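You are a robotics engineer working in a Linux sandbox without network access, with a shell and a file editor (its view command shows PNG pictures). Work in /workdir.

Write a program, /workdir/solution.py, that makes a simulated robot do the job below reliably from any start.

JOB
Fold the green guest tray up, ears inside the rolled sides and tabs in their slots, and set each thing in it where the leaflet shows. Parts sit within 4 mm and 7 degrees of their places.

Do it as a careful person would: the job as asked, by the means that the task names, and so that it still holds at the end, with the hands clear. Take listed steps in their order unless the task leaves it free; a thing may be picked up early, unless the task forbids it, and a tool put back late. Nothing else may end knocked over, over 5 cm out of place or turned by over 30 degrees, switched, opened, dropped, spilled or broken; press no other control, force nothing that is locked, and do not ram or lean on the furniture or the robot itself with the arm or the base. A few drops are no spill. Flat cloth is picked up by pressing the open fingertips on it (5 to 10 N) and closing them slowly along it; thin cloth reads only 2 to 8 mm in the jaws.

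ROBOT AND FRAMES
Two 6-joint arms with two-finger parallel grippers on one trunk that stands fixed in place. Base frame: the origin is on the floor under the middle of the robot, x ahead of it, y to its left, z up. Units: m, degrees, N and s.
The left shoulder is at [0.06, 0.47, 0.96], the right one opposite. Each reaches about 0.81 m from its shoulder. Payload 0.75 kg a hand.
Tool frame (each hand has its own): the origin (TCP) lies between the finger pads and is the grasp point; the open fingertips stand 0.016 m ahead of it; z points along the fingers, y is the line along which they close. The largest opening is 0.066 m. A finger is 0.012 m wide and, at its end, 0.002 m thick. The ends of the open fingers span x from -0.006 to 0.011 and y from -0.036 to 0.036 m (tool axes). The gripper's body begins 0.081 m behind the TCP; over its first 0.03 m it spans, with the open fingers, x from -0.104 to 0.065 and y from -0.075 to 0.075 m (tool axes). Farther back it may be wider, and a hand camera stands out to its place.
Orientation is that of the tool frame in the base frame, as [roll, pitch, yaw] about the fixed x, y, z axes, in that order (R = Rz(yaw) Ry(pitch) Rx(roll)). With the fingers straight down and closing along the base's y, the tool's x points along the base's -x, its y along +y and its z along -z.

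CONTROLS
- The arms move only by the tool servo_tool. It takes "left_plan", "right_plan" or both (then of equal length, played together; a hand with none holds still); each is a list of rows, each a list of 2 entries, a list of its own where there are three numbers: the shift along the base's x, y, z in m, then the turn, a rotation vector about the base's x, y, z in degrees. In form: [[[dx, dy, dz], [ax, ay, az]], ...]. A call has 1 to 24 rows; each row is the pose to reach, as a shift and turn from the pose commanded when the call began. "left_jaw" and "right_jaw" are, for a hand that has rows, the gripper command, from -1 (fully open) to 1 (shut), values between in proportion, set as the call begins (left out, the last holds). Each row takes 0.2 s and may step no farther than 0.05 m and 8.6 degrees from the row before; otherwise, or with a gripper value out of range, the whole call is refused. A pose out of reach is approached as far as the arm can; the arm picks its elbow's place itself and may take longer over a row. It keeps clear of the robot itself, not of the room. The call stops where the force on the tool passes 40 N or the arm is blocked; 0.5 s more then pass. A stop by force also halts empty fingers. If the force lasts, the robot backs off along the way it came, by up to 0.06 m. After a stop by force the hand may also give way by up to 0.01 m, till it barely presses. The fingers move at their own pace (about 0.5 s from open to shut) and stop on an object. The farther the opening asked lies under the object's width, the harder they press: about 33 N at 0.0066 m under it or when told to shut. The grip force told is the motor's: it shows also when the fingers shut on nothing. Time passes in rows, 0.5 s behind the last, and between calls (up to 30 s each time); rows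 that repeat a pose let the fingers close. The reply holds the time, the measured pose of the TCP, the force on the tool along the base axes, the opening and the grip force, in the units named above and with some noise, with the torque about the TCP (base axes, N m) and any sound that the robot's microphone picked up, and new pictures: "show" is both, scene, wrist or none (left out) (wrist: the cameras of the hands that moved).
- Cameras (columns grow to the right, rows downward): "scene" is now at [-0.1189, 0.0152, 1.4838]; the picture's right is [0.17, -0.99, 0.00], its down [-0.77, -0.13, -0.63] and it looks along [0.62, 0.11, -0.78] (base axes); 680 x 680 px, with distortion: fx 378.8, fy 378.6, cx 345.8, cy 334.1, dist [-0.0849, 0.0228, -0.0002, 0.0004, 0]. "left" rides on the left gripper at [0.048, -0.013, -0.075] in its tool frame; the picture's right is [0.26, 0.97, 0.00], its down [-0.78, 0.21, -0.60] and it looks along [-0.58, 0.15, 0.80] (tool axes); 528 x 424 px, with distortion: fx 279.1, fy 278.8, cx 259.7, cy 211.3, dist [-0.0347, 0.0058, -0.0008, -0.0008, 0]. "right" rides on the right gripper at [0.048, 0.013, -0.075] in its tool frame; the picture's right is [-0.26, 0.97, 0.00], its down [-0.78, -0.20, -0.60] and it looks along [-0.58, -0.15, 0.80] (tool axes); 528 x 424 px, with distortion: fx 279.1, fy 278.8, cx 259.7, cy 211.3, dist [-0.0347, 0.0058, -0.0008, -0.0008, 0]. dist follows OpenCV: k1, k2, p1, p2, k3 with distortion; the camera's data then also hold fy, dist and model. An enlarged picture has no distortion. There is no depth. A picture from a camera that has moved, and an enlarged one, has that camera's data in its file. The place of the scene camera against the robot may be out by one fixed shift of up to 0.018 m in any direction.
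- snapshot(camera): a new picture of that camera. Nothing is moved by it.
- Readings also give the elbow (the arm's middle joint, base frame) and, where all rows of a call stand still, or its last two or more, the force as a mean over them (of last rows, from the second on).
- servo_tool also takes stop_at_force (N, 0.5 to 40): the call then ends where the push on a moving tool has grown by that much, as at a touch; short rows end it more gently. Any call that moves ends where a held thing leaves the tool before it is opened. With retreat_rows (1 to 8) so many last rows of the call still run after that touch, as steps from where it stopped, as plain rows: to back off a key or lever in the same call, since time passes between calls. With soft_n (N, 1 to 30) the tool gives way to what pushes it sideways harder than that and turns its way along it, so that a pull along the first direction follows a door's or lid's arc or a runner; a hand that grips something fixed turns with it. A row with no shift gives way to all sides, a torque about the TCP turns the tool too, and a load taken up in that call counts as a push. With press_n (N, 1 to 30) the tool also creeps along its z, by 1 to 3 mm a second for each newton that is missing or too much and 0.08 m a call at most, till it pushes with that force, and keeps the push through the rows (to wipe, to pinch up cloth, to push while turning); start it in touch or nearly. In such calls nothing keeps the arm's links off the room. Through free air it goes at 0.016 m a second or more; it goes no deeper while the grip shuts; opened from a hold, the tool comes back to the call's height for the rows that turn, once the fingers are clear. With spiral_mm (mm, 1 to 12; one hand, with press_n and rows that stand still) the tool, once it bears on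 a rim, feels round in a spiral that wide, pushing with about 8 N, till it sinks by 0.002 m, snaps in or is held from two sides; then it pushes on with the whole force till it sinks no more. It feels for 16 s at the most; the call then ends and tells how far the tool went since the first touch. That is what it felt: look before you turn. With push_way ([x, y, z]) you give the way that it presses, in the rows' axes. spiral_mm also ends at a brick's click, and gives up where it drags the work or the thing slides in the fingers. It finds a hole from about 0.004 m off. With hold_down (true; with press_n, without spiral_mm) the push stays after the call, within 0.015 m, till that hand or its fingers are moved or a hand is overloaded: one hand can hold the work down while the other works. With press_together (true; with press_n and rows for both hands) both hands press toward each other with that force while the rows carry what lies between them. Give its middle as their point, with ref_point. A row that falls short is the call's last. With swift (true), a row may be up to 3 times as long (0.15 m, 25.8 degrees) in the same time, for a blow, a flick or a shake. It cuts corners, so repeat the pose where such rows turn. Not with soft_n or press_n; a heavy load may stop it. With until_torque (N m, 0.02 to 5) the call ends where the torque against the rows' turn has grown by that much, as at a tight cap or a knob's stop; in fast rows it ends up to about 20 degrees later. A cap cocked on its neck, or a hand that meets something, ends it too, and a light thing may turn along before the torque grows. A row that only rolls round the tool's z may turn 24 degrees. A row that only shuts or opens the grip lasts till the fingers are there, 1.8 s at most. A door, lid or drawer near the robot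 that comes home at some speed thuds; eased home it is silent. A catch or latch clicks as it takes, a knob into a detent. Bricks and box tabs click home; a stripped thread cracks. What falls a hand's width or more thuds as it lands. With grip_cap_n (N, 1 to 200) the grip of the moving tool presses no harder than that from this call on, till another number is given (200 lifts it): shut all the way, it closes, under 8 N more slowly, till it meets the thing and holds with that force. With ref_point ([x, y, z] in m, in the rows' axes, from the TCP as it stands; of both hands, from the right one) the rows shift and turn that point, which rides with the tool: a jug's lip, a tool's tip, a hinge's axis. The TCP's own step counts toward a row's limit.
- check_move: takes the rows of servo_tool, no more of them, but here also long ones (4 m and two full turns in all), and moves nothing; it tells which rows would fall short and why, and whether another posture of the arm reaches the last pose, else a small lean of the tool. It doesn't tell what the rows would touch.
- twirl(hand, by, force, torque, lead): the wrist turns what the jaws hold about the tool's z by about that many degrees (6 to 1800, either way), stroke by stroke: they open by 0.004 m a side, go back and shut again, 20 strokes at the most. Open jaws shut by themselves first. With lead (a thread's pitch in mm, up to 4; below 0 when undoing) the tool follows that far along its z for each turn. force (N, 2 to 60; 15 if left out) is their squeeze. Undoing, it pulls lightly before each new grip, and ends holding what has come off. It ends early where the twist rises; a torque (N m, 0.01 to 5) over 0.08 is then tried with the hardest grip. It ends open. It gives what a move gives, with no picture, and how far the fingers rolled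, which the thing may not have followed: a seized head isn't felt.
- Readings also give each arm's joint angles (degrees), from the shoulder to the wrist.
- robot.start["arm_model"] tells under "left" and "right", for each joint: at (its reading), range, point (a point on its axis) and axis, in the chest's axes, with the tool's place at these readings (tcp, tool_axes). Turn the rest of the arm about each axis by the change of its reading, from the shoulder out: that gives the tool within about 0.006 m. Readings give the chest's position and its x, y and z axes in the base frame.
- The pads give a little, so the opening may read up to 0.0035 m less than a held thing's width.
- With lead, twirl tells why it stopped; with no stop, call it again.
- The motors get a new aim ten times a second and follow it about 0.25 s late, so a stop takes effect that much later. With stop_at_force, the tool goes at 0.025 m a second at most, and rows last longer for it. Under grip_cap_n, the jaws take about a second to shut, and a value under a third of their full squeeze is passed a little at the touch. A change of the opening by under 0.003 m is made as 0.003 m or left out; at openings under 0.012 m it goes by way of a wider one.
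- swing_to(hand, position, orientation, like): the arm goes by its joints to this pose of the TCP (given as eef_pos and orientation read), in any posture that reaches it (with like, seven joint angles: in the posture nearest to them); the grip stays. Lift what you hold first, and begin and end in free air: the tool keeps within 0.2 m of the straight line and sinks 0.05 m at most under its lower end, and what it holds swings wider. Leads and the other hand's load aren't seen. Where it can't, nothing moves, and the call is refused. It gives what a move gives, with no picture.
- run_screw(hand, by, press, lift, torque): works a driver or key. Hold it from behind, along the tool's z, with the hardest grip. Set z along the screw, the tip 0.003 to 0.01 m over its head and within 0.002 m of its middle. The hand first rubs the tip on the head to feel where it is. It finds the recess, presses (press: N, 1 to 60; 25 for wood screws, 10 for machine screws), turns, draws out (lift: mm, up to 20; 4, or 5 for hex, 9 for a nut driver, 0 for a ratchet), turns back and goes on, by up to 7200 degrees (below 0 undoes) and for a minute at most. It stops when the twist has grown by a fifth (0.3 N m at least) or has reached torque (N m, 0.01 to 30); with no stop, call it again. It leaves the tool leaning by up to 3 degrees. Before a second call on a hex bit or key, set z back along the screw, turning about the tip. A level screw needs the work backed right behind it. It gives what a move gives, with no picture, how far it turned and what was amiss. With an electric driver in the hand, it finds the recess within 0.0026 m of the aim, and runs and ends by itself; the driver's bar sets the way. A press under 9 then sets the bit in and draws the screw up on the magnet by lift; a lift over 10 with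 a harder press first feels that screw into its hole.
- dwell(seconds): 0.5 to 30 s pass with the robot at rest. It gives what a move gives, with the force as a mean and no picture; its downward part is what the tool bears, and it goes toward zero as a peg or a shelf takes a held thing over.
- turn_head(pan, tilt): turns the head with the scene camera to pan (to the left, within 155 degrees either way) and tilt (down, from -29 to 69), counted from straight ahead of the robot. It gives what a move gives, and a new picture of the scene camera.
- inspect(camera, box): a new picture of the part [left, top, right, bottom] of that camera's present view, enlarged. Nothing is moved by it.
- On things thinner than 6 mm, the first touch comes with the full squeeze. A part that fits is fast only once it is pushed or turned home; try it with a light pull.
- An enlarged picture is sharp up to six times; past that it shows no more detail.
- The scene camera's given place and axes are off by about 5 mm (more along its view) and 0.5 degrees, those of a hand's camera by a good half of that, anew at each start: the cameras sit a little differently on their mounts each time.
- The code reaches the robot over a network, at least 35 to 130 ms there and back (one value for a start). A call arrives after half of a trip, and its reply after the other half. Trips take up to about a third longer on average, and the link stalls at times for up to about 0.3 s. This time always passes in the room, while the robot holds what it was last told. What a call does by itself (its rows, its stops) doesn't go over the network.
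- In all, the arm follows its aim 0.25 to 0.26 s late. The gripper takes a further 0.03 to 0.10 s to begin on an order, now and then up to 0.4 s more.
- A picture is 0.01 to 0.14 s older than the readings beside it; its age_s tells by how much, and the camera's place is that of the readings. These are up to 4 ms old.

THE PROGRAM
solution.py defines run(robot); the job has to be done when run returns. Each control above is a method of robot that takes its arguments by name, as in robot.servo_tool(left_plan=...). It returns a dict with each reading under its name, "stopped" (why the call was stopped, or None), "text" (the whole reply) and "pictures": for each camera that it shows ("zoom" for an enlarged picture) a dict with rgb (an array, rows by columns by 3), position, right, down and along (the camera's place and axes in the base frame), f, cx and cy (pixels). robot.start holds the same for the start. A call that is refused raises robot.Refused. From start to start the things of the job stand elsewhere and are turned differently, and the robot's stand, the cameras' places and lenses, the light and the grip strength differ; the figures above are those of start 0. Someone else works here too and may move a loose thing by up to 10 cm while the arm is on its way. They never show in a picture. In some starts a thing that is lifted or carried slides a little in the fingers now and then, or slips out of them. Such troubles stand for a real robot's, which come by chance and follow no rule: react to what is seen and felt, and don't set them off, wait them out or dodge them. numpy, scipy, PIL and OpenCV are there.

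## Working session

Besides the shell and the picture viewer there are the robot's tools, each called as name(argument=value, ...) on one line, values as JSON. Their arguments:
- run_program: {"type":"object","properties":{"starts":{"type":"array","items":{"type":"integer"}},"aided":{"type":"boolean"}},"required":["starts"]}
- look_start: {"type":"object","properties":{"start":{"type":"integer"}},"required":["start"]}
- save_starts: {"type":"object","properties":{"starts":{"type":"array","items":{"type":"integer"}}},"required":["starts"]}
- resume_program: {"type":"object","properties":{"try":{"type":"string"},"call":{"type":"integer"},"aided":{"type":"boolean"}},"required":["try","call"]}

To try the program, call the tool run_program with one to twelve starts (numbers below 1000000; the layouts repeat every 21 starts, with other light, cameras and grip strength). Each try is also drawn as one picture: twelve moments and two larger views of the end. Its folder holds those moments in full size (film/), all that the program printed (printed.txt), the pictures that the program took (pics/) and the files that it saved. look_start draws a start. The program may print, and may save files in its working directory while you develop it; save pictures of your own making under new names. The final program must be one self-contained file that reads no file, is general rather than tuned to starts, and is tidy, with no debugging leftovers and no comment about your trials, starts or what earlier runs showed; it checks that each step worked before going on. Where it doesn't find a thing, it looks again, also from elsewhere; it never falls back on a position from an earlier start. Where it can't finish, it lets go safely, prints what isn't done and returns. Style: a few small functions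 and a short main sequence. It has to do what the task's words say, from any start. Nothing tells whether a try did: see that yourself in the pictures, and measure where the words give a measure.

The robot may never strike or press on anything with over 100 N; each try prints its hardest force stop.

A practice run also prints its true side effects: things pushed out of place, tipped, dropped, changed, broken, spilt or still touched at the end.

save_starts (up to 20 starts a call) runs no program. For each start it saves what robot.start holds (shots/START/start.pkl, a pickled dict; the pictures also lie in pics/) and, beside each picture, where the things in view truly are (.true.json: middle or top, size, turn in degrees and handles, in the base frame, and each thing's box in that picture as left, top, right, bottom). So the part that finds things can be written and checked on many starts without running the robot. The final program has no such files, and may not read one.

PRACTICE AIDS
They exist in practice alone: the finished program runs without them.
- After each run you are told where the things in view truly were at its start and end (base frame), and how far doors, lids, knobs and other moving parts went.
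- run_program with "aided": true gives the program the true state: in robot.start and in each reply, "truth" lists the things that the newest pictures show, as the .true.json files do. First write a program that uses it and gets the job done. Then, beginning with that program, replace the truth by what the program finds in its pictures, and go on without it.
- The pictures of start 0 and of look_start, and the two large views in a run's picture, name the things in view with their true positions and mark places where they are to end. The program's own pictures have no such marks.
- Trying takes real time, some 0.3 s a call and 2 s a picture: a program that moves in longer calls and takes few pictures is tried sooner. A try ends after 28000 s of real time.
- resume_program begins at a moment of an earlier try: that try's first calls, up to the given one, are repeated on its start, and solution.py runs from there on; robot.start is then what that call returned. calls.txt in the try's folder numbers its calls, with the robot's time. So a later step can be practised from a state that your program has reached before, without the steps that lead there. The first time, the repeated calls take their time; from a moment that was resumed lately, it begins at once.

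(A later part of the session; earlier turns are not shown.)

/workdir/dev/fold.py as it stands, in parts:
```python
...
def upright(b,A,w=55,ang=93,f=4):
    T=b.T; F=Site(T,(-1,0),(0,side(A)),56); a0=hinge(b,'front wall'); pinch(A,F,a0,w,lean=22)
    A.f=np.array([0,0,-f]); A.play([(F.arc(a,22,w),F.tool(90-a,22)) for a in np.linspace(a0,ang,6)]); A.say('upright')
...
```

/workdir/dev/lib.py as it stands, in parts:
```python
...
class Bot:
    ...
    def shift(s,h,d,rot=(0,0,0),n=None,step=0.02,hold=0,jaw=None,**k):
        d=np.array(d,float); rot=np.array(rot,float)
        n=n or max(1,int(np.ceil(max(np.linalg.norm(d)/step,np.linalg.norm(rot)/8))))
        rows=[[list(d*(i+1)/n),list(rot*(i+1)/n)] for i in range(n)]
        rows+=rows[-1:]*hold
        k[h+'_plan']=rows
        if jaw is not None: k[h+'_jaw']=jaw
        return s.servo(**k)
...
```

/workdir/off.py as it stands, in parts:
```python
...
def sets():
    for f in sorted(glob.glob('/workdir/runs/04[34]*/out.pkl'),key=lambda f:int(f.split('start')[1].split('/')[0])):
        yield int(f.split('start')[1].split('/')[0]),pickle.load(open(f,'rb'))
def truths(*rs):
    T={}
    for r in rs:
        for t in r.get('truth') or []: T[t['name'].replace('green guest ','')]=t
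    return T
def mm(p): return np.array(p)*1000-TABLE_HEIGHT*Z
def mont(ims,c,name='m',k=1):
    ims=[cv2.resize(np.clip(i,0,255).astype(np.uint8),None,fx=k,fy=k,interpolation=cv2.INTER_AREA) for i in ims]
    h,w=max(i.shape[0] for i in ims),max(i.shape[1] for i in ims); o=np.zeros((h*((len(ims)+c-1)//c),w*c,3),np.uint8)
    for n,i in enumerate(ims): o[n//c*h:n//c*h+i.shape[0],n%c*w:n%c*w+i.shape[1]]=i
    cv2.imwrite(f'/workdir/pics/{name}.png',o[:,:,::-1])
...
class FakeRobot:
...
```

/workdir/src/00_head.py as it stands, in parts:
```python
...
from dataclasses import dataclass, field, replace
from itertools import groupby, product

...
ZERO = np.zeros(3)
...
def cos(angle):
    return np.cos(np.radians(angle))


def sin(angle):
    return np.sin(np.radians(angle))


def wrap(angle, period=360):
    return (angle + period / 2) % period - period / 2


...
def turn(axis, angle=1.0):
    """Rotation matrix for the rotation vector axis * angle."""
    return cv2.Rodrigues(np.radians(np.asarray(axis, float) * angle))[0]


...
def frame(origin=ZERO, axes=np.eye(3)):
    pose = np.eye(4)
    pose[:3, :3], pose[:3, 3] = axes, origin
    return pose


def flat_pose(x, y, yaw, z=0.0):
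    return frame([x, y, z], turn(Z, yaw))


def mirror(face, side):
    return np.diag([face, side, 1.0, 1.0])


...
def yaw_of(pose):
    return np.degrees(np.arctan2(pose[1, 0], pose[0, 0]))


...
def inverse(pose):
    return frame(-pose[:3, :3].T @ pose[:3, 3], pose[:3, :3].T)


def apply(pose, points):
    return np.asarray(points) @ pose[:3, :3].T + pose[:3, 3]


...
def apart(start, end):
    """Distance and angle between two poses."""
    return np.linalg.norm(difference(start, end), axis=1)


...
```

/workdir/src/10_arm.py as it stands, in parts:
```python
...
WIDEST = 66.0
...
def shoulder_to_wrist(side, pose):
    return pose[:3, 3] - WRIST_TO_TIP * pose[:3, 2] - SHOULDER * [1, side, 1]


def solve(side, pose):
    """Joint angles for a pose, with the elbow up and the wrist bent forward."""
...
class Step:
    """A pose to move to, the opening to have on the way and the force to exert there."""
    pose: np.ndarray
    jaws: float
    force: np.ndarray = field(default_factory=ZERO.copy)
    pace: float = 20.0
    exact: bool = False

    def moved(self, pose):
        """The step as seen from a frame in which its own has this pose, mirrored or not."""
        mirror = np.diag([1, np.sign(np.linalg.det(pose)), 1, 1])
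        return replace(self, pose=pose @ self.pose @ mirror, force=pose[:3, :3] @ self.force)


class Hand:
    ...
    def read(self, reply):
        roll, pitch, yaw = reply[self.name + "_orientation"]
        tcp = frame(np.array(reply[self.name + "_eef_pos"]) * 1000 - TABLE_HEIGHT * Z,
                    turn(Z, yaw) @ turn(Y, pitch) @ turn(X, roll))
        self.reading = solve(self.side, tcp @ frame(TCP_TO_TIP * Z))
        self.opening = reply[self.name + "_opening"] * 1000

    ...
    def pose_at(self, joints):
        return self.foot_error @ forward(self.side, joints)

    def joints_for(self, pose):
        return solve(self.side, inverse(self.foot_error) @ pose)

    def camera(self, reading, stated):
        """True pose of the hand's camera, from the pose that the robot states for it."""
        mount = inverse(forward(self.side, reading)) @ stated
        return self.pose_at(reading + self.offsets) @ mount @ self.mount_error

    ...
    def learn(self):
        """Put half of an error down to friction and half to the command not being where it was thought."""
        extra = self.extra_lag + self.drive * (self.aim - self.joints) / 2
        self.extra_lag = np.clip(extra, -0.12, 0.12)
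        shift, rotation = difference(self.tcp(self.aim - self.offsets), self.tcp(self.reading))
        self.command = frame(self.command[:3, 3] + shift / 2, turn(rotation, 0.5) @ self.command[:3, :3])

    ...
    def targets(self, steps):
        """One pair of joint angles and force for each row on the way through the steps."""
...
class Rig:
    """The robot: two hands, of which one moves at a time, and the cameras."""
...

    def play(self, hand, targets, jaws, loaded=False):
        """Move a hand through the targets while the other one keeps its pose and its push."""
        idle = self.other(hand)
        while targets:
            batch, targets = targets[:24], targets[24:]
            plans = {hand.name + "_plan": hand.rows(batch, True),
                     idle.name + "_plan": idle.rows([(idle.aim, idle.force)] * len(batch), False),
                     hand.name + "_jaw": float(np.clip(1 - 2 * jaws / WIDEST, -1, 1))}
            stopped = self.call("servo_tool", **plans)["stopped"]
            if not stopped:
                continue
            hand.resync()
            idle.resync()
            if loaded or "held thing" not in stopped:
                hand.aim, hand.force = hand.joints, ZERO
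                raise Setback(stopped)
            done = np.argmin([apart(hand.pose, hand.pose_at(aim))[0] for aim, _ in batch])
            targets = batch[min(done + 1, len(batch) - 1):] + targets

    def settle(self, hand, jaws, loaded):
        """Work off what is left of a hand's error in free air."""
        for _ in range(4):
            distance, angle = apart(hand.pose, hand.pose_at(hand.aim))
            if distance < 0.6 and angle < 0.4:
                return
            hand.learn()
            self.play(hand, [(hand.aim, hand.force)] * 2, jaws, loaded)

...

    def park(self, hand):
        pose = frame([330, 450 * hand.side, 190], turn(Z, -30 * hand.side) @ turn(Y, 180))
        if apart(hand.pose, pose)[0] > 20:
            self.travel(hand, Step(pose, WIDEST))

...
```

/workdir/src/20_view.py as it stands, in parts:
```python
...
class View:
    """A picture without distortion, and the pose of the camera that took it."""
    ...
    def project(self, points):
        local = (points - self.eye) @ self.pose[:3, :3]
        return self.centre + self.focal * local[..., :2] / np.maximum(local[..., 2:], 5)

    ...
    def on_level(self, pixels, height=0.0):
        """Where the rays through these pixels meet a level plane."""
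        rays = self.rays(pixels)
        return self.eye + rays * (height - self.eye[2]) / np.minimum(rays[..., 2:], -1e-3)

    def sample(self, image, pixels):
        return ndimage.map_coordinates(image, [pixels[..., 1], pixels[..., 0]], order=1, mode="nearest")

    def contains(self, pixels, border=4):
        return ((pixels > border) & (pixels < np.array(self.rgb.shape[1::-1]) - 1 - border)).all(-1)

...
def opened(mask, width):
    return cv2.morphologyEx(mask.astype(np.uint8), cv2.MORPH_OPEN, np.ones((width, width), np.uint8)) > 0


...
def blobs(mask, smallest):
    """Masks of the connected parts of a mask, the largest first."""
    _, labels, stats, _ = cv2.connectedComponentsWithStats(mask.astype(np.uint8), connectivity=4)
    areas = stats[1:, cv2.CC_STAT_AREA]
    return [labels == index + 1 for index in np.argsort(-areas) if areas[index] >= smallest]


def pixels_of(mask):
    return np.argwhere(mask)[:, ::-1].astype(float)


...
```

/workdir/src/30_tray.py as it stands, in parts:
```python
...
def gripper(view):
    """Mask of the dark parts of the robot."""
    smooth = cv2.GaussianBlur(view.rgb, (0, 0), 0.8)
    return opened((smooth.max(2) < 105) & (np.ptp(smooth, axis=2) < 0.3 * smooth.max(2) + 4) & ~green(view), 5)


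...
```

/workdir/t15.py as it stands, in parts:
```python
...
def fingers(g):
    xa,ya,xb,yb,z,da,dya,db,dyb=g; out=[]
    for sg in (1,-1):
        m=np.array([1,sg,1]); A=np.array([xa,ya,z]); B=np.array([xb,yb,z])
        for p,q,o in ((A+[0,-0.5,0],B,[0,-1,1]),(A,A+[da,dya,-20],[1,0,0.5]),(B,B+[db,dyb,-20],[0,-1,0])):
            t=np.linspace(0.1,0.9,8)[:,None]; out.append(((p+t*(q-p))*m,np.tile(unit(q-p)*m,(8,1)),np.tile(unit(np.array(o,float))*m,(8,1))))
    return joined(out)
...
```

```bash
cd /workdir && python3 - <<'EOF'
s=open('src/10_arm.py').read()
s=s.replace('''    pace: float = 20.0
    exact: bool = False
''','''    pace: float = 20.0          # mm for each row
    exact: bool = False         # work off the hand's error there
    holding: bool = False       # something is carried and must not leave the fingers
''')
s=s.replace("def play(self, hand, targets, jaws, loaded=False):","def play(self, hand, targets, step):")
s=s.replace("1 - 2 * jaws / WIDEST","1 - 2 * step.jaws / WIDEST").replace("if loaded or","if step.holding or")
a=s.index("    def settle"); b=s.index("    def park")
s=s[:a]+'''    def settle(self, hand, step):
        """Work off what is left of a hand's error in free air."""
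        for _ in range(4):
            distance, angle = apart(hand.pose, step.pose)
            if distance < 0.6 and angle < 0.4:
                return
            hand.learn()
            self.play(hand, [(hand.aim, hand.force)] * 2, step)

    def follow(self, hand, steps):
        """Move a hand through steps, in as few calls as they allow."""
        pending = []
        for step, following in zip(steps, steps[1:] + [None]):
            pending.append(step)
            if step.exact or not following or following.jaws != step.jaws:
                self.play(hand, hand.targets(pending + [step]), step)
                pending = []
            if step.exact:
                self.settle(hand, step)

    def travel(self, hand, step):
        """Swing a hand by its joints to a step, no lower than the straight line there."""
        goal = hand.joints_for(step.pose)
        count = int(np.abs(goal - hand.aim).max() // 10) + 1
        start_height, route = hand.pose_at(hand.aim)[2, 3], []
        for part in np.arange(1, count) / count:
            pose = hand.pose_at(hand.aim + part * (goal - hand.aim))
            pose[2, 3] = max(pose[2, 3], start_height + part * (step.pose[2, 3] - start_height))
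            route.append(replace(step, pose=pose, pace=30, exact=False))
        self.follow(hand, route + [step])

'''+s[b:]
open('src/10_arm.py','w').write(s)
s=open('src/00_head.py').read()
s=s.replace("import groupby, product","import product")
open('src/00_head.py','w').write(s)
EOF
cat > src/60_plan.py <<'EOF'
# ---------------------------------------------------------------- room for the hands

@dataclass
class Box:
    """Something to keep clear of, with its corners in a frame of its own."""
    low: tuple
    high: tuple
    pose: np.ndarray = field(default_factory=frame)

    def distance(self, points):
        local = apply(inverse(self.pose), points)
        beyond = np.maximum(self.low - local, local - self.high)
        return (np.linalg.norm(np.maximum(beyond, 0), axis=1) + np.minimum(beyond.max(1), 0)).min()


def hull(top, bottom, heights, spacing):
    """Points on a solid with a rectangle (x, y, x, y) at each of two heights."""
    size = np.r_[np.maximum(np.diff(np.reshape(top, (2, 2)), axis=0), np.diff(np.reshape(bottom, (2, 2)), axis=0))[0],
                 abs(heights[1] - heights[0])]
    grid = np.array(list(product(*(np.linspace(0, 1, int(length / spacing) + 2) for length in size))))
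    grid = grid[(grid % 1 == 0).any(1)]
    sections = np.r_[top, heights[0]] + grid[:, 2:] * (np.r_[bottom, heights[1]] - np.r_[top, heights[0]])
    return np.c_[sections[:, :2] + grid[:, :2] * (sections[:, 2:4] - sections[:, :2]), sections[:, 4]]


FINGER = np.vstack([hull((-3, 0, 8, 2), (-28, 6, 28, 26), (0, -66), 6),
                    hull((-22, 7, 22, 27), (-22, 7, 22, 27), (-66, -86), 12)])
BODY = np.vstack([hull(section, section, heights, 14) for section, heights in (
    ((-22, -76, 26, 76), (-86, -114)), ((26, -25, 65, 25), (-82, -106)), ((-122, -24, -66, 24), (-108, -156)),
    ((-66, -20, -20, 20), (-128, -148)), ((-44, -30, 26, 30), (-114, -246)))])
JOINT_LOW, JOINT_HIGH = np.array([-150, -20, 0, -160, 20, -160]), np.array([150, 100, 170, 160, 122, 160])
PLATFORM = Box((-400, -700, -200), (175, 700, 90))


def hand_points(step):
    finger = FINGER + step.jaws / 2 * Y
    return apply(step.pose, np.vstack([finger, finger * [1, -1, 1], BODY]))


def margin(side, steps, boxes, enough=8.0):
    """The least room, in mm or degrees, that is left to the arm's limits and to the boxes."""
    least = enough
    for step in steps:
        joints = solve(side, step.pose)
        least = min(least, 602 - np.linalg.norm(shoulder_to_wrist(side, step.pose)),
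                    *(joints - JOINT_LOW), *(JOINT_HIGH - joints))
    if least < -10:
        return least
    points = np.vstack([hand_points(step) for step in steps])
    return min([least] + [box.distance(points) for box in boxes])


def choose(side, options, boxes):
    """The first list of steps that leaves enough room, or else the one that leaves the most."""
    margins = [margin(side, steps, boxes) for steps in options]
    return options[np.argmax(margins)], max(margins)


EOF
cat > src/70_fold.py <<'EOF'
# ---------------------------------------------------------------- folding moves
# A move is worked out at a site: x points outward from a crease, y along it, z up.

def wall_site(face, side):
    return mirror(face, side) @ frame([HALF_WIDTH, 0, CARD / 2])


def end_site(side):
    return mirror(1, side) @ flat_pose(0, HALF_LENGTH, 90, CARD / 2)


def arc(angle, radius, along=0.0):
    return np.array([radius * cos(angle), along, radius * sin(angle)])


def tilted(tilt, lean):
    """Axes of a hand that closes across a crease, its body tilted outward and leaning along it."""
    return turn(Y, tilt) @ turn(X, -lean) @ np.array([Y, X, -Z]).T


def touching(point, axes, jaws, spot=(3, 0, 0), **how):
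    """Step that brings a spot of the hand to a point."""
    return Step(frame(point - axes @ spot, axes), jaws, **how)


def backed(step, distance, **how):
    return replace(step, pose=step.pose @ frame(-distance * Z), **how)


def raised(step, height, **how):
    return replace(step, pose=frame(height * Z) @ step.pose, **how)


def moved(steps, pose):
    return [step.moved(pose) for step in steps]


def hold_down(side, x, y, lean, force, tilt=0, jaws=0):
    """Press the fingertips on the card."""
    down = touching([x, y, CARD], tilted(tilt, lean), jaws, (8, 0, 0))
    steps = [raised(down, 90), raised(down, 7, exact=True),
             replace(down, force=-3 * Z, pace=3), replace(down, force=-force * Z)]
    return moved(steps, mirror(1, side))


def let_go(step):
    """Take the hand off what it presses on."""
    eased = replace(step, force=ZERO)
    return [eased, raised(eased, 90)]


def pinch(angle, along, lean):
    """Take a long wall between the fingers."""
    there = touching(arc(angle, 22, along), tilted(90 - angle, lean), 30)
    shut = replace(there, jaws=0, holding=True)
    return [backed(there, 70), backed(there, 25, exact=True), replace(there, exact=True), shut, shut]


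def unpinch(step):
    eased = replace(step, force=ZERO, holding=False)
    return [eased, replace(eased, jaws=30), backed(eased, 70, jaws=30)]


def sweep_wall(start, along, tilt, lean, stiffness):
    """Lift a long wall by its edge with the outer finger and bend it far over, so that it stays up."""
    axes = tilted(tilt, lean)
    depth = min(12, WIDEST * sin(tilt) - 3.5)

    def at(angle, point, **how):
        return touching(point, axes, WIDEST, (3, WIDEST / 2, np.interp(angle, [50, 75], [-depth, 0])), **how)

    edge = arc(start, WALL, along)
    steps = [at(0, edge + [20, 0, 75]), at(0, edge + 13 * X, exact=True), at(0, edge + 3 * X, exact=True)]
    for angle in (10, 20, 30, 40, 50, 60, 75, 90, 105, 120, 130, 138):
        radius, early = np.interp(angle, [45, 75], [WALL, 32]), np.interp(angle, [30, 60], [1, 0])
        spring = stiffness * min(angle, 0.43 * angle + 7) / radius
        if angle > start + 3:
            steps.append(at(angle, arc(angle, radius, along), force=arc(angle + 90 + 30 * early, spring + early), pace=5))
    steps += [at(90, arc(angle, 32, along), pace=10) for angle in (120, 100, 80, 60, 50)]
    return steps + [at(90, np.array([35, along, 75]))]


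def tip_up(grip, top, motion):
    """From a pinch, tip the tray up to an angle and set it down again."""
    angles = np.r_[np.arange(2, top + 1, 2), np.arange(top - 3, 0, -3), 0]
    return [replace(grip, pose=motion(angle, grip.pose)) for angle in angles]


def fold_ear(wall, lean):
    """Comb an ear inward with the outer finger and bend it on against the wall with the inner one."""
    def at(inward, beyond, jaws, radius=18, **how):
        return touching(arc(wall, radius, EAR_CREASE + beyond) + arc(wall + 90, inward), tilted(6, lean), jaws, **how)

    return [at(-48, 30, 46, 90), at(-48, 30, 46, exact=True),
            at(-15, 30, 46, pace=6), at(1, 19, 46, pace=6), at(8, 0, 46, pace=6),
            at(15, -10, 36, pace=4), at(15, -24, 36, pace=4), at(11, -24, 24), at(5, -24, 12), at(5, -20, 12, 80, pace=10)]


def keep_upright(wall, lean):
    """Hold the tray by a long wall and keep that wall upright."""
    steps = pinch(wall, 55, lean)
    for angle in np.linspace(wall, 93, 6):
        steps.append(touching(arc(angle, 22, 55), tilted(90 - angle, lean), 0, force=-4 * Z, holding=True))
    return steps


def raise_end(start, tilt):
    """Hook the outer finger under an end flap and stand the end wall up."""
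    def at(point, **how):
        return touching(point, tilted(tilt, 0), WIDEST, (3, WIDEST / 2, 0), **how)

    edge = arc(start, END_FLAP)
    steps = [at(edge + [6, 0, 60]), at(edge + [3, 0, -14], exact=True), at(np.array([45, 0, 28]), pace=5)]
    steps += [at(arc(angle, 33), pace=5) for angle in (60, 70, 80, 90)] + [at(arc(45, 36), pace=8)]
    return steps + [backed(steps[-1], 90, pace=20)]


def press_ears(side, lean):
    """Press the ears of one end down, which draws both long walls upright."""
    def at(height, jaws, force=0.0, **how):
        return touching([104, 0, height], turn(Y, lean) @ turn(Y, 180) @ turn(Z, 180), jaws, (2.5, 0, 0), force=-force * Z, **how)

    steps = [at(100, 44), at(46, 44, exact=True), at(38, 44, 1, pace=2)]
    steps += [at(height, jaws, 8 * (44 - jaws) / 22, pace=2) for jaws, height in ((36, 34), (28, 30), (22, 27))]
    return moved(steps, mirror(1, side) @ flat_pose(0, 0, 90))


def roll_end(start, tilt):
    """Stand an end flap up with the inner finger, roll it over and down, and pinch it home."""
    def inner(point, tilt, **how):
        return touching(point, tilted(tilt, 0), 42, (3, -21, 0), **how)

    def astride(outward, height, jaws):
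        return touching([outward, 0, height], tilted(0, 0), jaws, pace=3)

    steps = [inner(arc(start - 14, 120) + 20 * Z, tilt), inner(arc(start - 14, 120), tilt),
             inner(arc(start - 12, 76), tilt, exact=True)]
    steps += [inner(arc(angle, 76), tilt, pace=6) for angle in np.linspace(start - 5, 85, 5)]
    steps += [inner([-2, 0, 44] + arc(90 + angle, 27), tilt * max(0, 1 - angle / 80), pace=6) for angle in range(15, 121, 15)]
    steps += [astride(*row) for row in ((-5, 22, 36), (-6, 6, 32), (-5, 6, 22), (-3, 6, 12), (-2.5, 6, 0), (-2.5, 6, 0), (-2.5, 6, 24))]
    return steps + [raised(steps[-1], 90, pace=15)]


EOF
python3 - <<'EOF'
import json,glob
for s in (0,1,6,7,13,19):
    T={}
    for f in glob.glob(f'/workdir/shots/{s}/pics/*.true.json'):
        for t in json.load(open(f))['things']: T[t['name']]=t
    if s==0:
        for k,t in T.items(): print(k,{a:b for a,b in t.items() if a not in('name','box')})
import pickle
st=pickle.load(open('/workdir/shots/0/start.pkl','rb')); print([(j['range']) for j in st['arm_model']['left']['joints']] if 'joints' in st['arm_model']['left'] else st['arm_model']['left'])
EOF
```

```text
green guest tray {'centre': [0.501, 0.098, 0.741], 'size': [0.211, 0.112, 0.002], 'yaw': -87.0, 'tilt': 0, 'foot_top_z': [0.74, 0.742]}
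mouthwash {'centre': [0.408, -0.202, 0.776], 'size': [0.031, 0.031, 0.072], 'yaw': 123.0, 'tilt': 0, 'foot_top_z': [0.74, 0.812]}
hand lotion {'centre': [0.691, 0.339, 0.776], 'size': [0.031, 0.031, 0.072], 'yaw': 162.0, 'tilt': 0, 'foot_top_z': [0.74, 0.812]}
guest soap {'centre': [0.435, 0.325, 0.751], 'size': [0.054, 0.038, 0.022], 'yaw': -99.0, 'tilt': 0, 'foot_top_z': [0.74, 0.762]}
cotton pad box {'centre': [0.506, -0.201, 0.752], 'size': [0.05, 0.042, 0.024], 'yaw': -158.0, 'tilt': 0, 'foot_top_z': [0.74, 0.764]}
lip balm tin {'centre': [0.567, 0.317, 0.75], 'size': [0.043, 0.043, 0.02], 'yaw': -67.0, 'tilt': 0, 'foot_top_z': [0.74, 0.76]}
green guest tray left front ear {'centre': [0.419, 0.221, 0.741], 'handles': [[0.422, 0.241, 0.741]], 'moves': 'turns', 'axis': [1.0, 0.05, 0.0], 'pivot': [0.418, 0.197, 0.741], 'now': -0.0, 'shut_open': [90.0, 0.0]}
green guest tray left inner wall {'centre': [0.492, 0.271, 0.741], 'handles': [[0.491, 0.284, 0.741]], 'moves': 'turns', 'axis': [1.0, 0.05, 0.0], 'pivot': [0.493, 0.25, 0.741], 'now': -0.0, 'shut_open': [90.0, 0.0]}
green guest tray left wall top {'centre': [0.493, 0.248, 0.741], 'moves': 'turns', 'axis': [1.0, 0.05, 0.0], 'pivot': [0.494, 0.245, 0.741], 'now': -0.0, 'shut_open': [90.0, 0.0]}
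green guest tray left outer wall {'centre': [0.495, 0.225, 0.741], 'moves': 'turns', 'axis': [1.0, 0.05, 0.0], 'pivot': [0.496, 0.203, 0.741], 'now': 0.0, 'shut_open': [90.0, 0.0]}
small trim ring {'centre': [0.422, 0.419, 0.754], 'size': [0.046, 0.046, 0.011], 'yaw': -90.0, 'tilt': 0, 'foot_top_z': [0.749, 0.76]}
green guest tray left back ear {'centre': [0.57, 0.229, 0.741], 'handles': [[0.565, 0.249, 0.741]], 'moves': 'turns', 'axis': [1.0, 0.05, 0.0], 'pivot': [0.573, 0.205, 0.741], 'now': 0.0, 'shut_open': [90.0, 0.0]}
green guest tray front wall {'centre': [0.424, 0.094, 0.741], 'moves': 'turns', 'axis': [-0.05, 1.0, 0.0], 'pivot': [0.445, 0.095, 0.741], 'now': -0.0, 'shut_open': [90.0, 0.0]}
small flush button {'centre': [0.422, 0.492, 0.761], 'size': [0.034, 0.034, 0.024], 'yaw': -90.0, 'tilt': 0, 'foot_top_z': [0.749, 0.773]}
cover plate {'centre': [0.546, 0.481, 0.767], 'size': [0.196, 0.13, 0.037], 'yaw': -90.0, 'tilt': 0, 'foot_top_z': [0.749, 0.786]}
green guest tray right front ear {'centre': [0.433, -0.033, 0.741], 'handles': [[0.438, -0.053, 0.741]], 'moves': 'turns', 'axis': [-1.0, -0.05, 0.0], 'pivot': [0.429, -0.01, 0.741], 'now': 0.0, 'shut_open': [90.0, 0.0]}
{'at': [27.78, 9.9, 0.0, 81.53, -0.01, 89.41, 27.54], 'range': [[-175.0, 175.0], [-104.0, 70.0], [0.0, 0.0], [2.0, 178.0], [-175.0, 175.0], [-105.0, 126.0], [-175.0, 175.0]], 'point': [[0.06, 0.47, -0.048], [0.06, 0.47, 0.0], [0.06, 0.47, 0.0], [0.1575, 0.4186, 0.2853], [0.3344, 0.3254, 0.2803], [0.4229, 0.2788, 0.2778], [0.4215, 0.2796, 0.1731]], 'axis': [[0.0, 0.0, -1.0], [0.4661, 0.8847, 0.0], [0.0, 0.0, 0.0], [0.4661, 0.8847, 0.0], [-0.8845, 0.4659, 0.0249], [0.4661, 0.8847, 0.0002], [0.0128, -0.007, 0.9999]], 'slides': [False, False, False, False, False, False, False], 'tcp': [0.4204, 0.2802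, 0.0781], 'tool_axes': [[-0.9999, 0.0033, 0.012], [0.0034, 1.0, 0.0069], [-0.012, 0.007, -0.9999]]}
```

```bash
cd /workdir && python3 - <<'EOF'
s=open('src/70_fold.py').read()
s=s.replace('''touching([104, 0, height], turn(Y, lean) @ turn(Y, 180) @ turn(Z, 180), jaws, (2.5, 0, 0), force=-force * Z, **how)''','''touching([0, 104, height], tilted(0, lean), jaws, force=-force * Z, **how)''')
s=s.replace("mirror(1, side) @ flat_pose(0, 0, 90))","mirror(1, side))")
open('src/70_fold.py','w').write(s)
s=open('src/60_plan.py').read()
s=s.replace("[150, 100, 170,","[150, 78, 170,")
open('src/60_plan.py','w').write(s)
EOF
cat > t21.py <<'EOF'
exec(open('off.py').read())
D=dict(sets()); mont([D[s]['zooms'][1]['pictures']['zoom']['rgb'][60:560] for s in (0,1,6,7,10,11,12,15,19)],3,k=0.8)
EOF
python3 t21.py
```

```text
(no output)
```

View /workdir/pics/m.png

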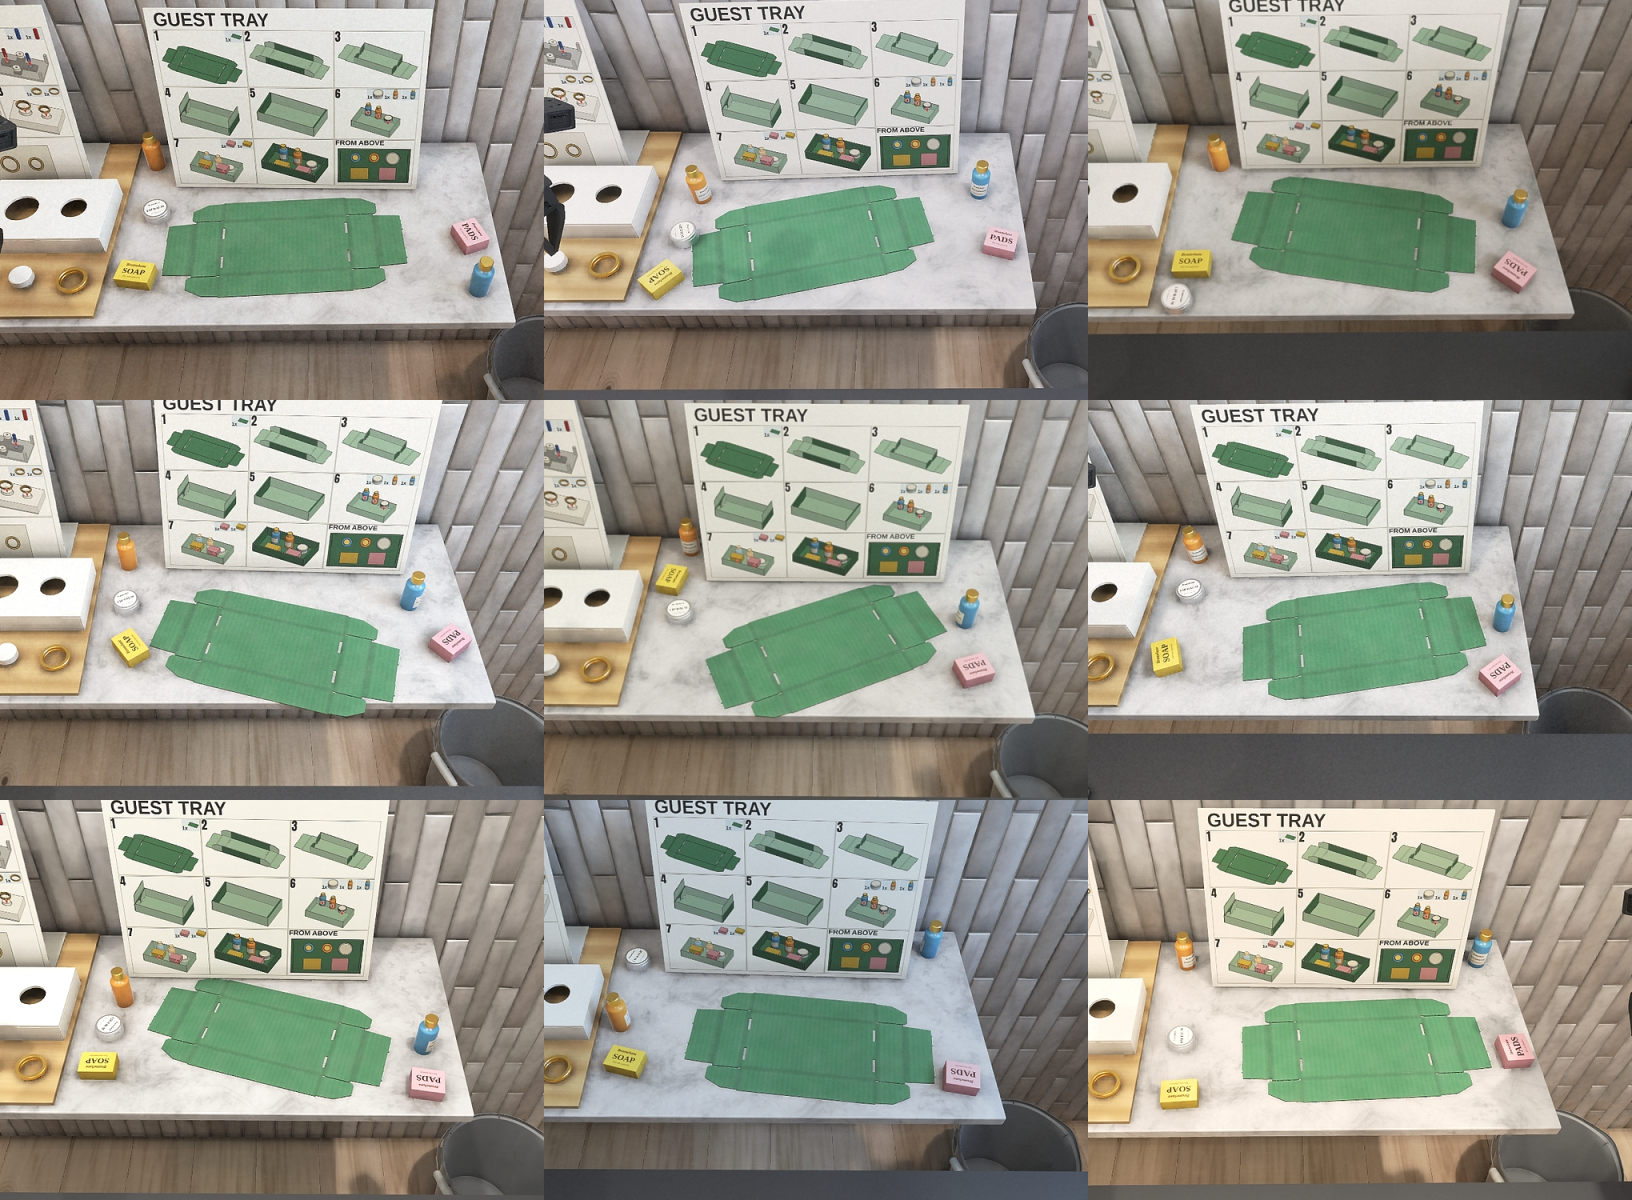

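```bash
cd /workdir && cat > t21.py <<'EOF'
exec(open('off.py').read())
cal=pickle.load(open('cal.pkl','rb')); ims=[]
def true_error(s,T):
    c=mm(T['tray']['centre']); return flat_pose(c[0],c[1],wrap(T['tray']['yaw']+90,180))@inverse(cal[s][2])
def crop(v,P,size=80,n=150):
    u=v.project(P); w=v.focal[0]*size/((P-v.eye)@v.pose[:3,2])
    return cv2.resize(cv2.getRectSubPix(v.rgb,(int(w),int(w)),tuple(map(float,u))),(n,n),interpolation=cv2.INTER_CUBIC)
if __name__=='__main__':
  rows=[[],[],[],[]]
  for s,d in sets():
    T=truths(d['start'],d['scene'],*d['zooms']); E=true_error(s,T)
    L,R=[View(d['zooms'][k]['pictures']['zoom'],E@cal[s][0]) for k in (2,3)]
    rows[0].append(crop(L,mm(T['lip balm tin']['centre']))); rows[1].append(crop(L,mm(T['hand lotion']['centre']),100)); rows[2].append(crop(R,mm(T['mouthwash']['centre']),100))
    best=None
    for n,q,r in d['hand'][:10]:
        h=Rig(FakeRobot(d)).hands[0]; h.offsets,h.foot_error,h.mount_error=cal[s][1][0]; v=View(r['pictures'][n]); v.pose=E@h.camera(q,v.stated); P=mm(T['lip balm tin']['centre'])
        if v.contains(v.project(P),30) and not gripper(v)[tuple(v.project(P)[::-1].astype(int))] and (best is None or np.linalg.norm(P-v.eye)<np.linalg.norm(P-best.eye)): best=v
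    rows[3].append(crop(best,P) if best else rows[0][-1]*0)
    print(s,T['hand lotion']['yaw'],T['mouthwash']['yaw'],end='; ')
  mont(sum(rows,[]),11)
EOF
python3 t21.py
```

```text
0 162.0 123.0; 1 -33.0 -104.0; 6 80.0 80.0; 7 81.0 -22.0; 10 -88.0 176.0; 11 -59.0 72.0; 12 131.0 -27.0; 13 -48.0 -98.0; 15 24.0 143.0; 18 14.0 -108.0; 19 -46.0 -114.0; 
```

View /workdir/pics/m.png

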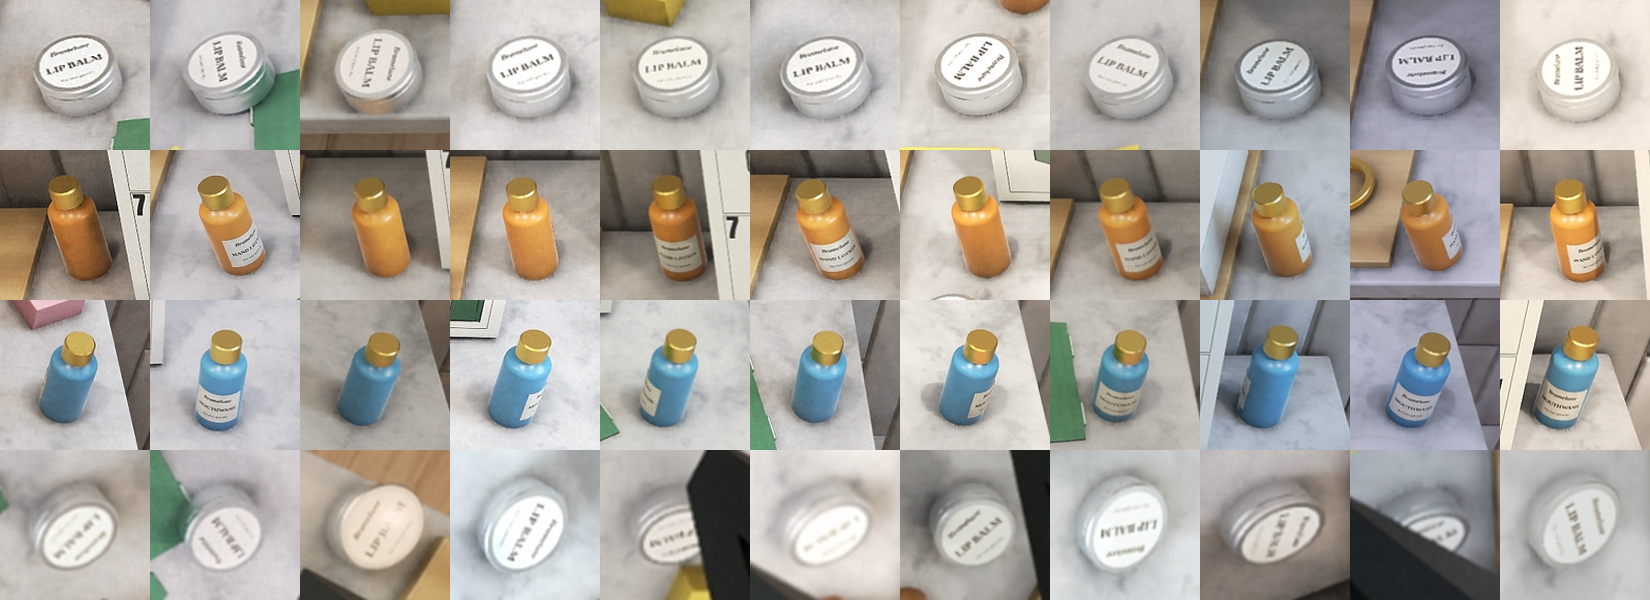

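```bash
cd /workdir && cat > t22.py <<'EOF'
exec(open('t21.py').read().split("if __name__")[0])
def hsv(view):
    smooth=cv2.GaussianBlur(view.rgb,(0,0),0.8); grey=(np.ptp(smooth,axis=2)<0.25*smooth.max(2))&(smooth.max(2)>110)
    return cv2.cvtColor(smooth/np.median(smooth[grey],0),cv2.COLOR_RGB2HSV)
def solid(t,shrink=1.5):
    l,w,h=np.array(t['size'])*1000; c=mm(t['centre']); P=flat_pose(c[0],c[1],t['yaw'])
    if l==w:
        h=50 if h>50 else h; a=np.arange(0,360,15); return apply(P,np.vstack([np.c_[cos(a)*(l/2-shrink),sin(a)*(l/2-shrink),z+0*a] for z in (shrink,h-shrink)]))
    return apply(P,np.array(list(product((-l/2+shrink,l/2-shrink),(-w/2+shrink,w/2-shrink),(shrink,h-shrink)))))
def hullmask(v,P):
    m=np.zeros(v.rgb.shape[:2],np.uint8); cv2.fillConvexPoly(m,cv2.convexHull(v.project(P).astype(np.float32)).astype(int),1); return m>0
if __name__=='__main__':
  S={}
  for s,d in sets():
    T=truths(d['start'],d['scene'],*d['zooms']); E=true_error(s,T)
    v=View(d['zooms'][1]['pictures']['zoom'],E@cal[s][0]); H=hsv(v)
    regs={k:hullmask(v,solid(T[k])) for k in ('hand lotion','mouthwash','guest soap','cotton pad box')}
    c=mm(T['small trim ring']['centre']); regs['wood']=hullmask(v,np.array([[c[0]+a,c[1]+b,9] for a in (-50,280) for b in (-40,-38)]))|hullmask(v,np.array([[c[0]+a,c[1]+b,9] for a in (-55,-30) for b in (-40,40)]))
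    c=mm(T['mouthwash']['centre']); a=np.arange(0,360,15); regs['cap']=hullmask(v,np.vstack([np.c_[c[0]+8*cos(a),c[1]+8*sin(a),z+0*a] for z in (63,71)]))
    for k,m in regs.items():
        p=H[m]; p=p[p[:,1]>(0.12 if k=='cotton pad box' else 0.25)]; h=p[:,0] if k=='mouthwash' else wrap(p[:,0])
        if len(p): S.setdefault(k,[]).append(np.r_[np.percentile(h,[3,50,97]),np.percentile(p[:,1],[10,50,97])*100])
  for k,v in S.items(): print(k,'\n',np.round(v).astype(int).T)
EOF
python3 t22.py
```

```text
hand lotion 
 [[26 27 26 26 26 28 26 26 25 24 28]
 [28 35 34 32 29 33 30 31 31 30 34]
 [39 45 42 42 40 42 44 42 40 41 47]
 [57 38 45 48 37 41 46 38 40 44 35]
 [67 55 63 62 63 61 61 60 62 62 56]
 [72 64 67 67 72 68 66 69 71 70 66]]
mouthwash 
 [[ 40  41  40  42  42  41  37  35  42  41  42]
 [203 199 203 204 203 202 206 200 204 204 205]
 [208 207 207 207 208 207 208 205 207 208 208]
 [ 36  31  35  35  33  35  37  31  35  34  31]
 [ 44  45  47  47  48  47  49  47  48  50  49]
 [ 58  53  58  54  55  56  57  58  56  57  56]]
guest soap 
 [[41 43 43 41 43 46 44 45 41 46 45]
 [52 52 51 53 51 52 58 52 51 50 59]
 [54 54 53 56 53 54 62 53 52 51 66]
 [50 39 52 46 54 47 43 48 53 51 32]
 [58 46 60 52 58 55 51 55 58 59 39]
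 [72 60 69 65 67 63 68 65 72 65 65]]
cotton pad box 
 [[-23 -14 -16 -35 -18 -20 -29 -11 -13 -19 -34]
 [-15  -9 -12 -26 -13 -12 -13  -7  -9 -15 -20]
 [  1  -4   1  -3  -1   0  -8   0  -2 -12  -8]
 [ 13  12  17  13  14  13  14  15  13  20  14]
 [ 16  17  18  15  16  15  27  17  16  22  18]
 [ 33  30  33  30  31  33  29  31  31  29  28]]
wood 
 [[32 35 35 34 34 34 34 35 33 33 35]
 [36 39 39 38 39 38 40 38 37 35 42]
 [41 41 41 40 41 41 42 41 40 38 44]
 [37 30 36 35 35 35 31 36 37 36 28]
 [41 35 39 39 38 38 36 39 41 39 32]
 [46 40 43 44 43 46 41 44 47 43 39]]
cap 
 [[40 40 39 40 39 39 37 36 39 39 38]
 [46 41 41 42 41 43 40 43 41 40 40]
 [47 47 44 48 47 48 49 48 43 45 53]
 [40 31 35 35 33 39 43 41 32 40 32]
 [52 51 55 53 53 54 56 55 53 55 51]
 [62 57 59 57 57 57 60 60 58 58 59]]
```

```bash
cd /workdir && cat > src/50_things.py <<'EOF'
# ---------------------------------------------------------------- the things for the tray

@dataclass(eq=False)
class Thing:
    """A thing to put in: its size, its look and the place that the leaflet gives it in the tray."""
    name: str
    size: tuple                 # length, width, height
    hues: tuple                 # lowest and highest hue and least saturation; None for the tin
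    place: tuple
    pose: np.ndarray = None     # middle of its foot, x along its length

    @property
    def round(self):
        return self.size[0] == self.size[1]

    @property
    def tall(self):
        return self.size[2] > WALL

    def corners(self):
        """Points that span its coloured body."""
        length, width, height = self.size
        if not self.round:
            return np.array(list(product((-length / 2, length / 2), (-width / 2, width / 2), (0, height))))
        rings = ((width / 2, 1), (width / 2, 50), (width / 3, 56)) if self.tall else ((width / 2, 0), (width / 2, height))
        return np.vstack([np.c_[radius * COMPASS, [level] * len(COMPASS)] for radius, level in rings])


def leaflet_things():
    return [Thing("lip balm tin", (43, 43, 20), None, (26, -55)),
            Thing("hand lotion", (31, 31, 72), (15, 40, 0.49), (28, 0)),
            Thing("mouthwash", (31, 31, 72), (185, 220, 0.25), (28, 55)),
            Thing("cotton pad box", (50, 42, 24), (-45, 6, 0.09), (-26, -42)),
            Thing("guest soap", (54, 38, 22), (43, 72, 0.28), (-26, 42))]


COMPASS = np.array([[cos(angle), sin(angle)] for angle in range(0, 360, 10)])
TIN_LABEL = 18.5


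def coloured(view, lowest, highest, saturation):
    """Mask of a range of hues, with the light's own colour taken out."""
    smooth = cv2.GaussianBlur(view.rgb, (0, 0), 0.8)
    neutral = smooth[np.ptp(smooth, axis=2) < 0.25 * smooth.max(2) + 1]
    white = np.median(neutral[neutral.sum(1) >= np.percentile(neutral.sum(1), 60)], 0)
    hue, colourful, value = cv2.split(cv2.cvtColor(smooth / white, cv2.COLOR_RGB2HSV))
    return opened(((hue - lowest) % 360 < highest - lowest) & (colourful > saturation) & (value > 0.25), 2)


def fit_body(view, thing, pixels, hidden):
    """Pose at which a thing's extent, in all directions, is that of the pixels; and its misfit in mm."""
    seen, corners = (pixels @ COMPASS.T).max(0), thing.corners()
    middle = view.on_level(pixels.mean(0), corners[:, 2].mean())
    scale = ((middle - view.eye) @ view.pose[:3, 2]) / view.focal[0]

    def extents(numbers):
        return view.project(apply(flat_pose(*numbers[:3]), corners)) @ COMPASS.T

    def misses(numbers, weights):
        return np.r_[((extents(numbers).max(0) - seen) * scale + numbers[3]) * weights, 2 * numbers[3]]

    results = []
    for yaw in [0] if thing.round else range(0, 180, 30):
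        numbers = np.r_[middle[:2], yaw, 0]
        for tolerance in (3, 0.5):
            visible = ~hidden(apply(flat_pose(*numbers[:3]), corners))[extents(numbers).argmax(0)]
            numbers = least_squares(misses, numbers, loss="cauchy", f_scale=tolerance, args=(visible,), max_nfev=15).x
        left = np.minimum(np.abs(misses(numbers, visible)), 5).sum() / max(visible.sum(), 1)
        results.append((flat_pose(*numbers[:3]), left if visible.mean() > 0.4 else np.inf))
    return min(results, key=lambda result: result[1])


def fit_tin(view, middle, spread, spacing):
    """Where the tin's white label stands out from its rim all round; and a misfit like that of the others."""
    steps = [np.arange(-half, half, spacing) for half in spread]
    points = np.dstack(np.meshgrid(middle[0] + steps[0], middle[1] + steps[1], 20.0, indexing="ij"))
    pixels = view.project(points)
    light = cv2.GaussianBlur(np.log(view.sample(view.rgb.min(2), pixels) + 10), (0, 0), 0.6 / spacing)

    def ring(radius):
        return np.array([ndimage.shift(light, -radius * way / spacing, order=1, mode="nearest") for way in COMPASS[::2]])

    contrast = np.clip(ring(TIN_LABEL - 1.5) - ring(TIN_LABEL + 1.5), -0.3, 0.1).mean(0)
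    best = np.unravel_index(np.argmax(contrast), contrast.shape)
    near = ndimage.label(contrast >= contrast[best] - 0.02)[0]
    return flat_pose(*points[near == near[best]].mean(0)[:2], 0), 0.06 / max(contrast[best], 1e-3)


EOF
cat > t23.py <<'EOF'
exec(open('t22.py').read().split("if __name__")[0])
things=leaflet_things()
for s,d in sets():
    T=truths(d['start'],d['scene'],*d['zooms']); E=true_error(s,T); line=f'{s:2d}'
    for k in (1,2):
      line+='\n  '
      for th in things:
        t=T[th.name]; c=mm(t['centre']); v=View(d['zooms'][1 if k==1 else 2 if c[1]>T['tray']['centre'][1]*1000 else 3]['pictures']['zoom'],E@cal[s][0]); t0=time.time()
        if th.hues is None: res=[fit_tin(v,[T['tray']['centre'][0]*1000+40,T['tray']['centre'][1]*1000],(220,420),1.5) if k==1 else fit_tin(v,c,(40,40),0.5)]
        else:
            area=hullmask(v,solid(t)).sum(); res=sorted([fit_body(v,th,pixels_of(b),lambda p:np.zeros(len(p),bool)) for b in blobs(coloured(v,*th.hues),area/5)[:5]],key=lambda r:r[1])
        if not res: line+=' NONE'; continue
        P,m=res[0]; e=P[:2,3]-c[:2]
        line+='| %5.1f %5.1f %4.1f m%.1f/%.1f '%(*e,0 if th.round else wrap(yaw_of(P)-t['yaw'],180),m,res[1][1] if len(res)>1 else 9)
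    print(line)
EOF
time python3 t23.py
```

```text
Traceback (most recent call last):
  File "/workdir/t23.py", line 1, in <module>
    exec(open('t22.py').read().split("if __name__")[0])
    ~~~~^^^^^^^^^^^^^^^^^^^^^^^^^^^^^^^^^^^^^^^^^^^^^^^
  File "<string>", line 1
    exec(open('t21.py').read().split("
                                     ^
SyntaxError: unterminated string literal (detected at line 1)

real	0m0.032s
user	0m0.032s
sys	0m0.000s
```

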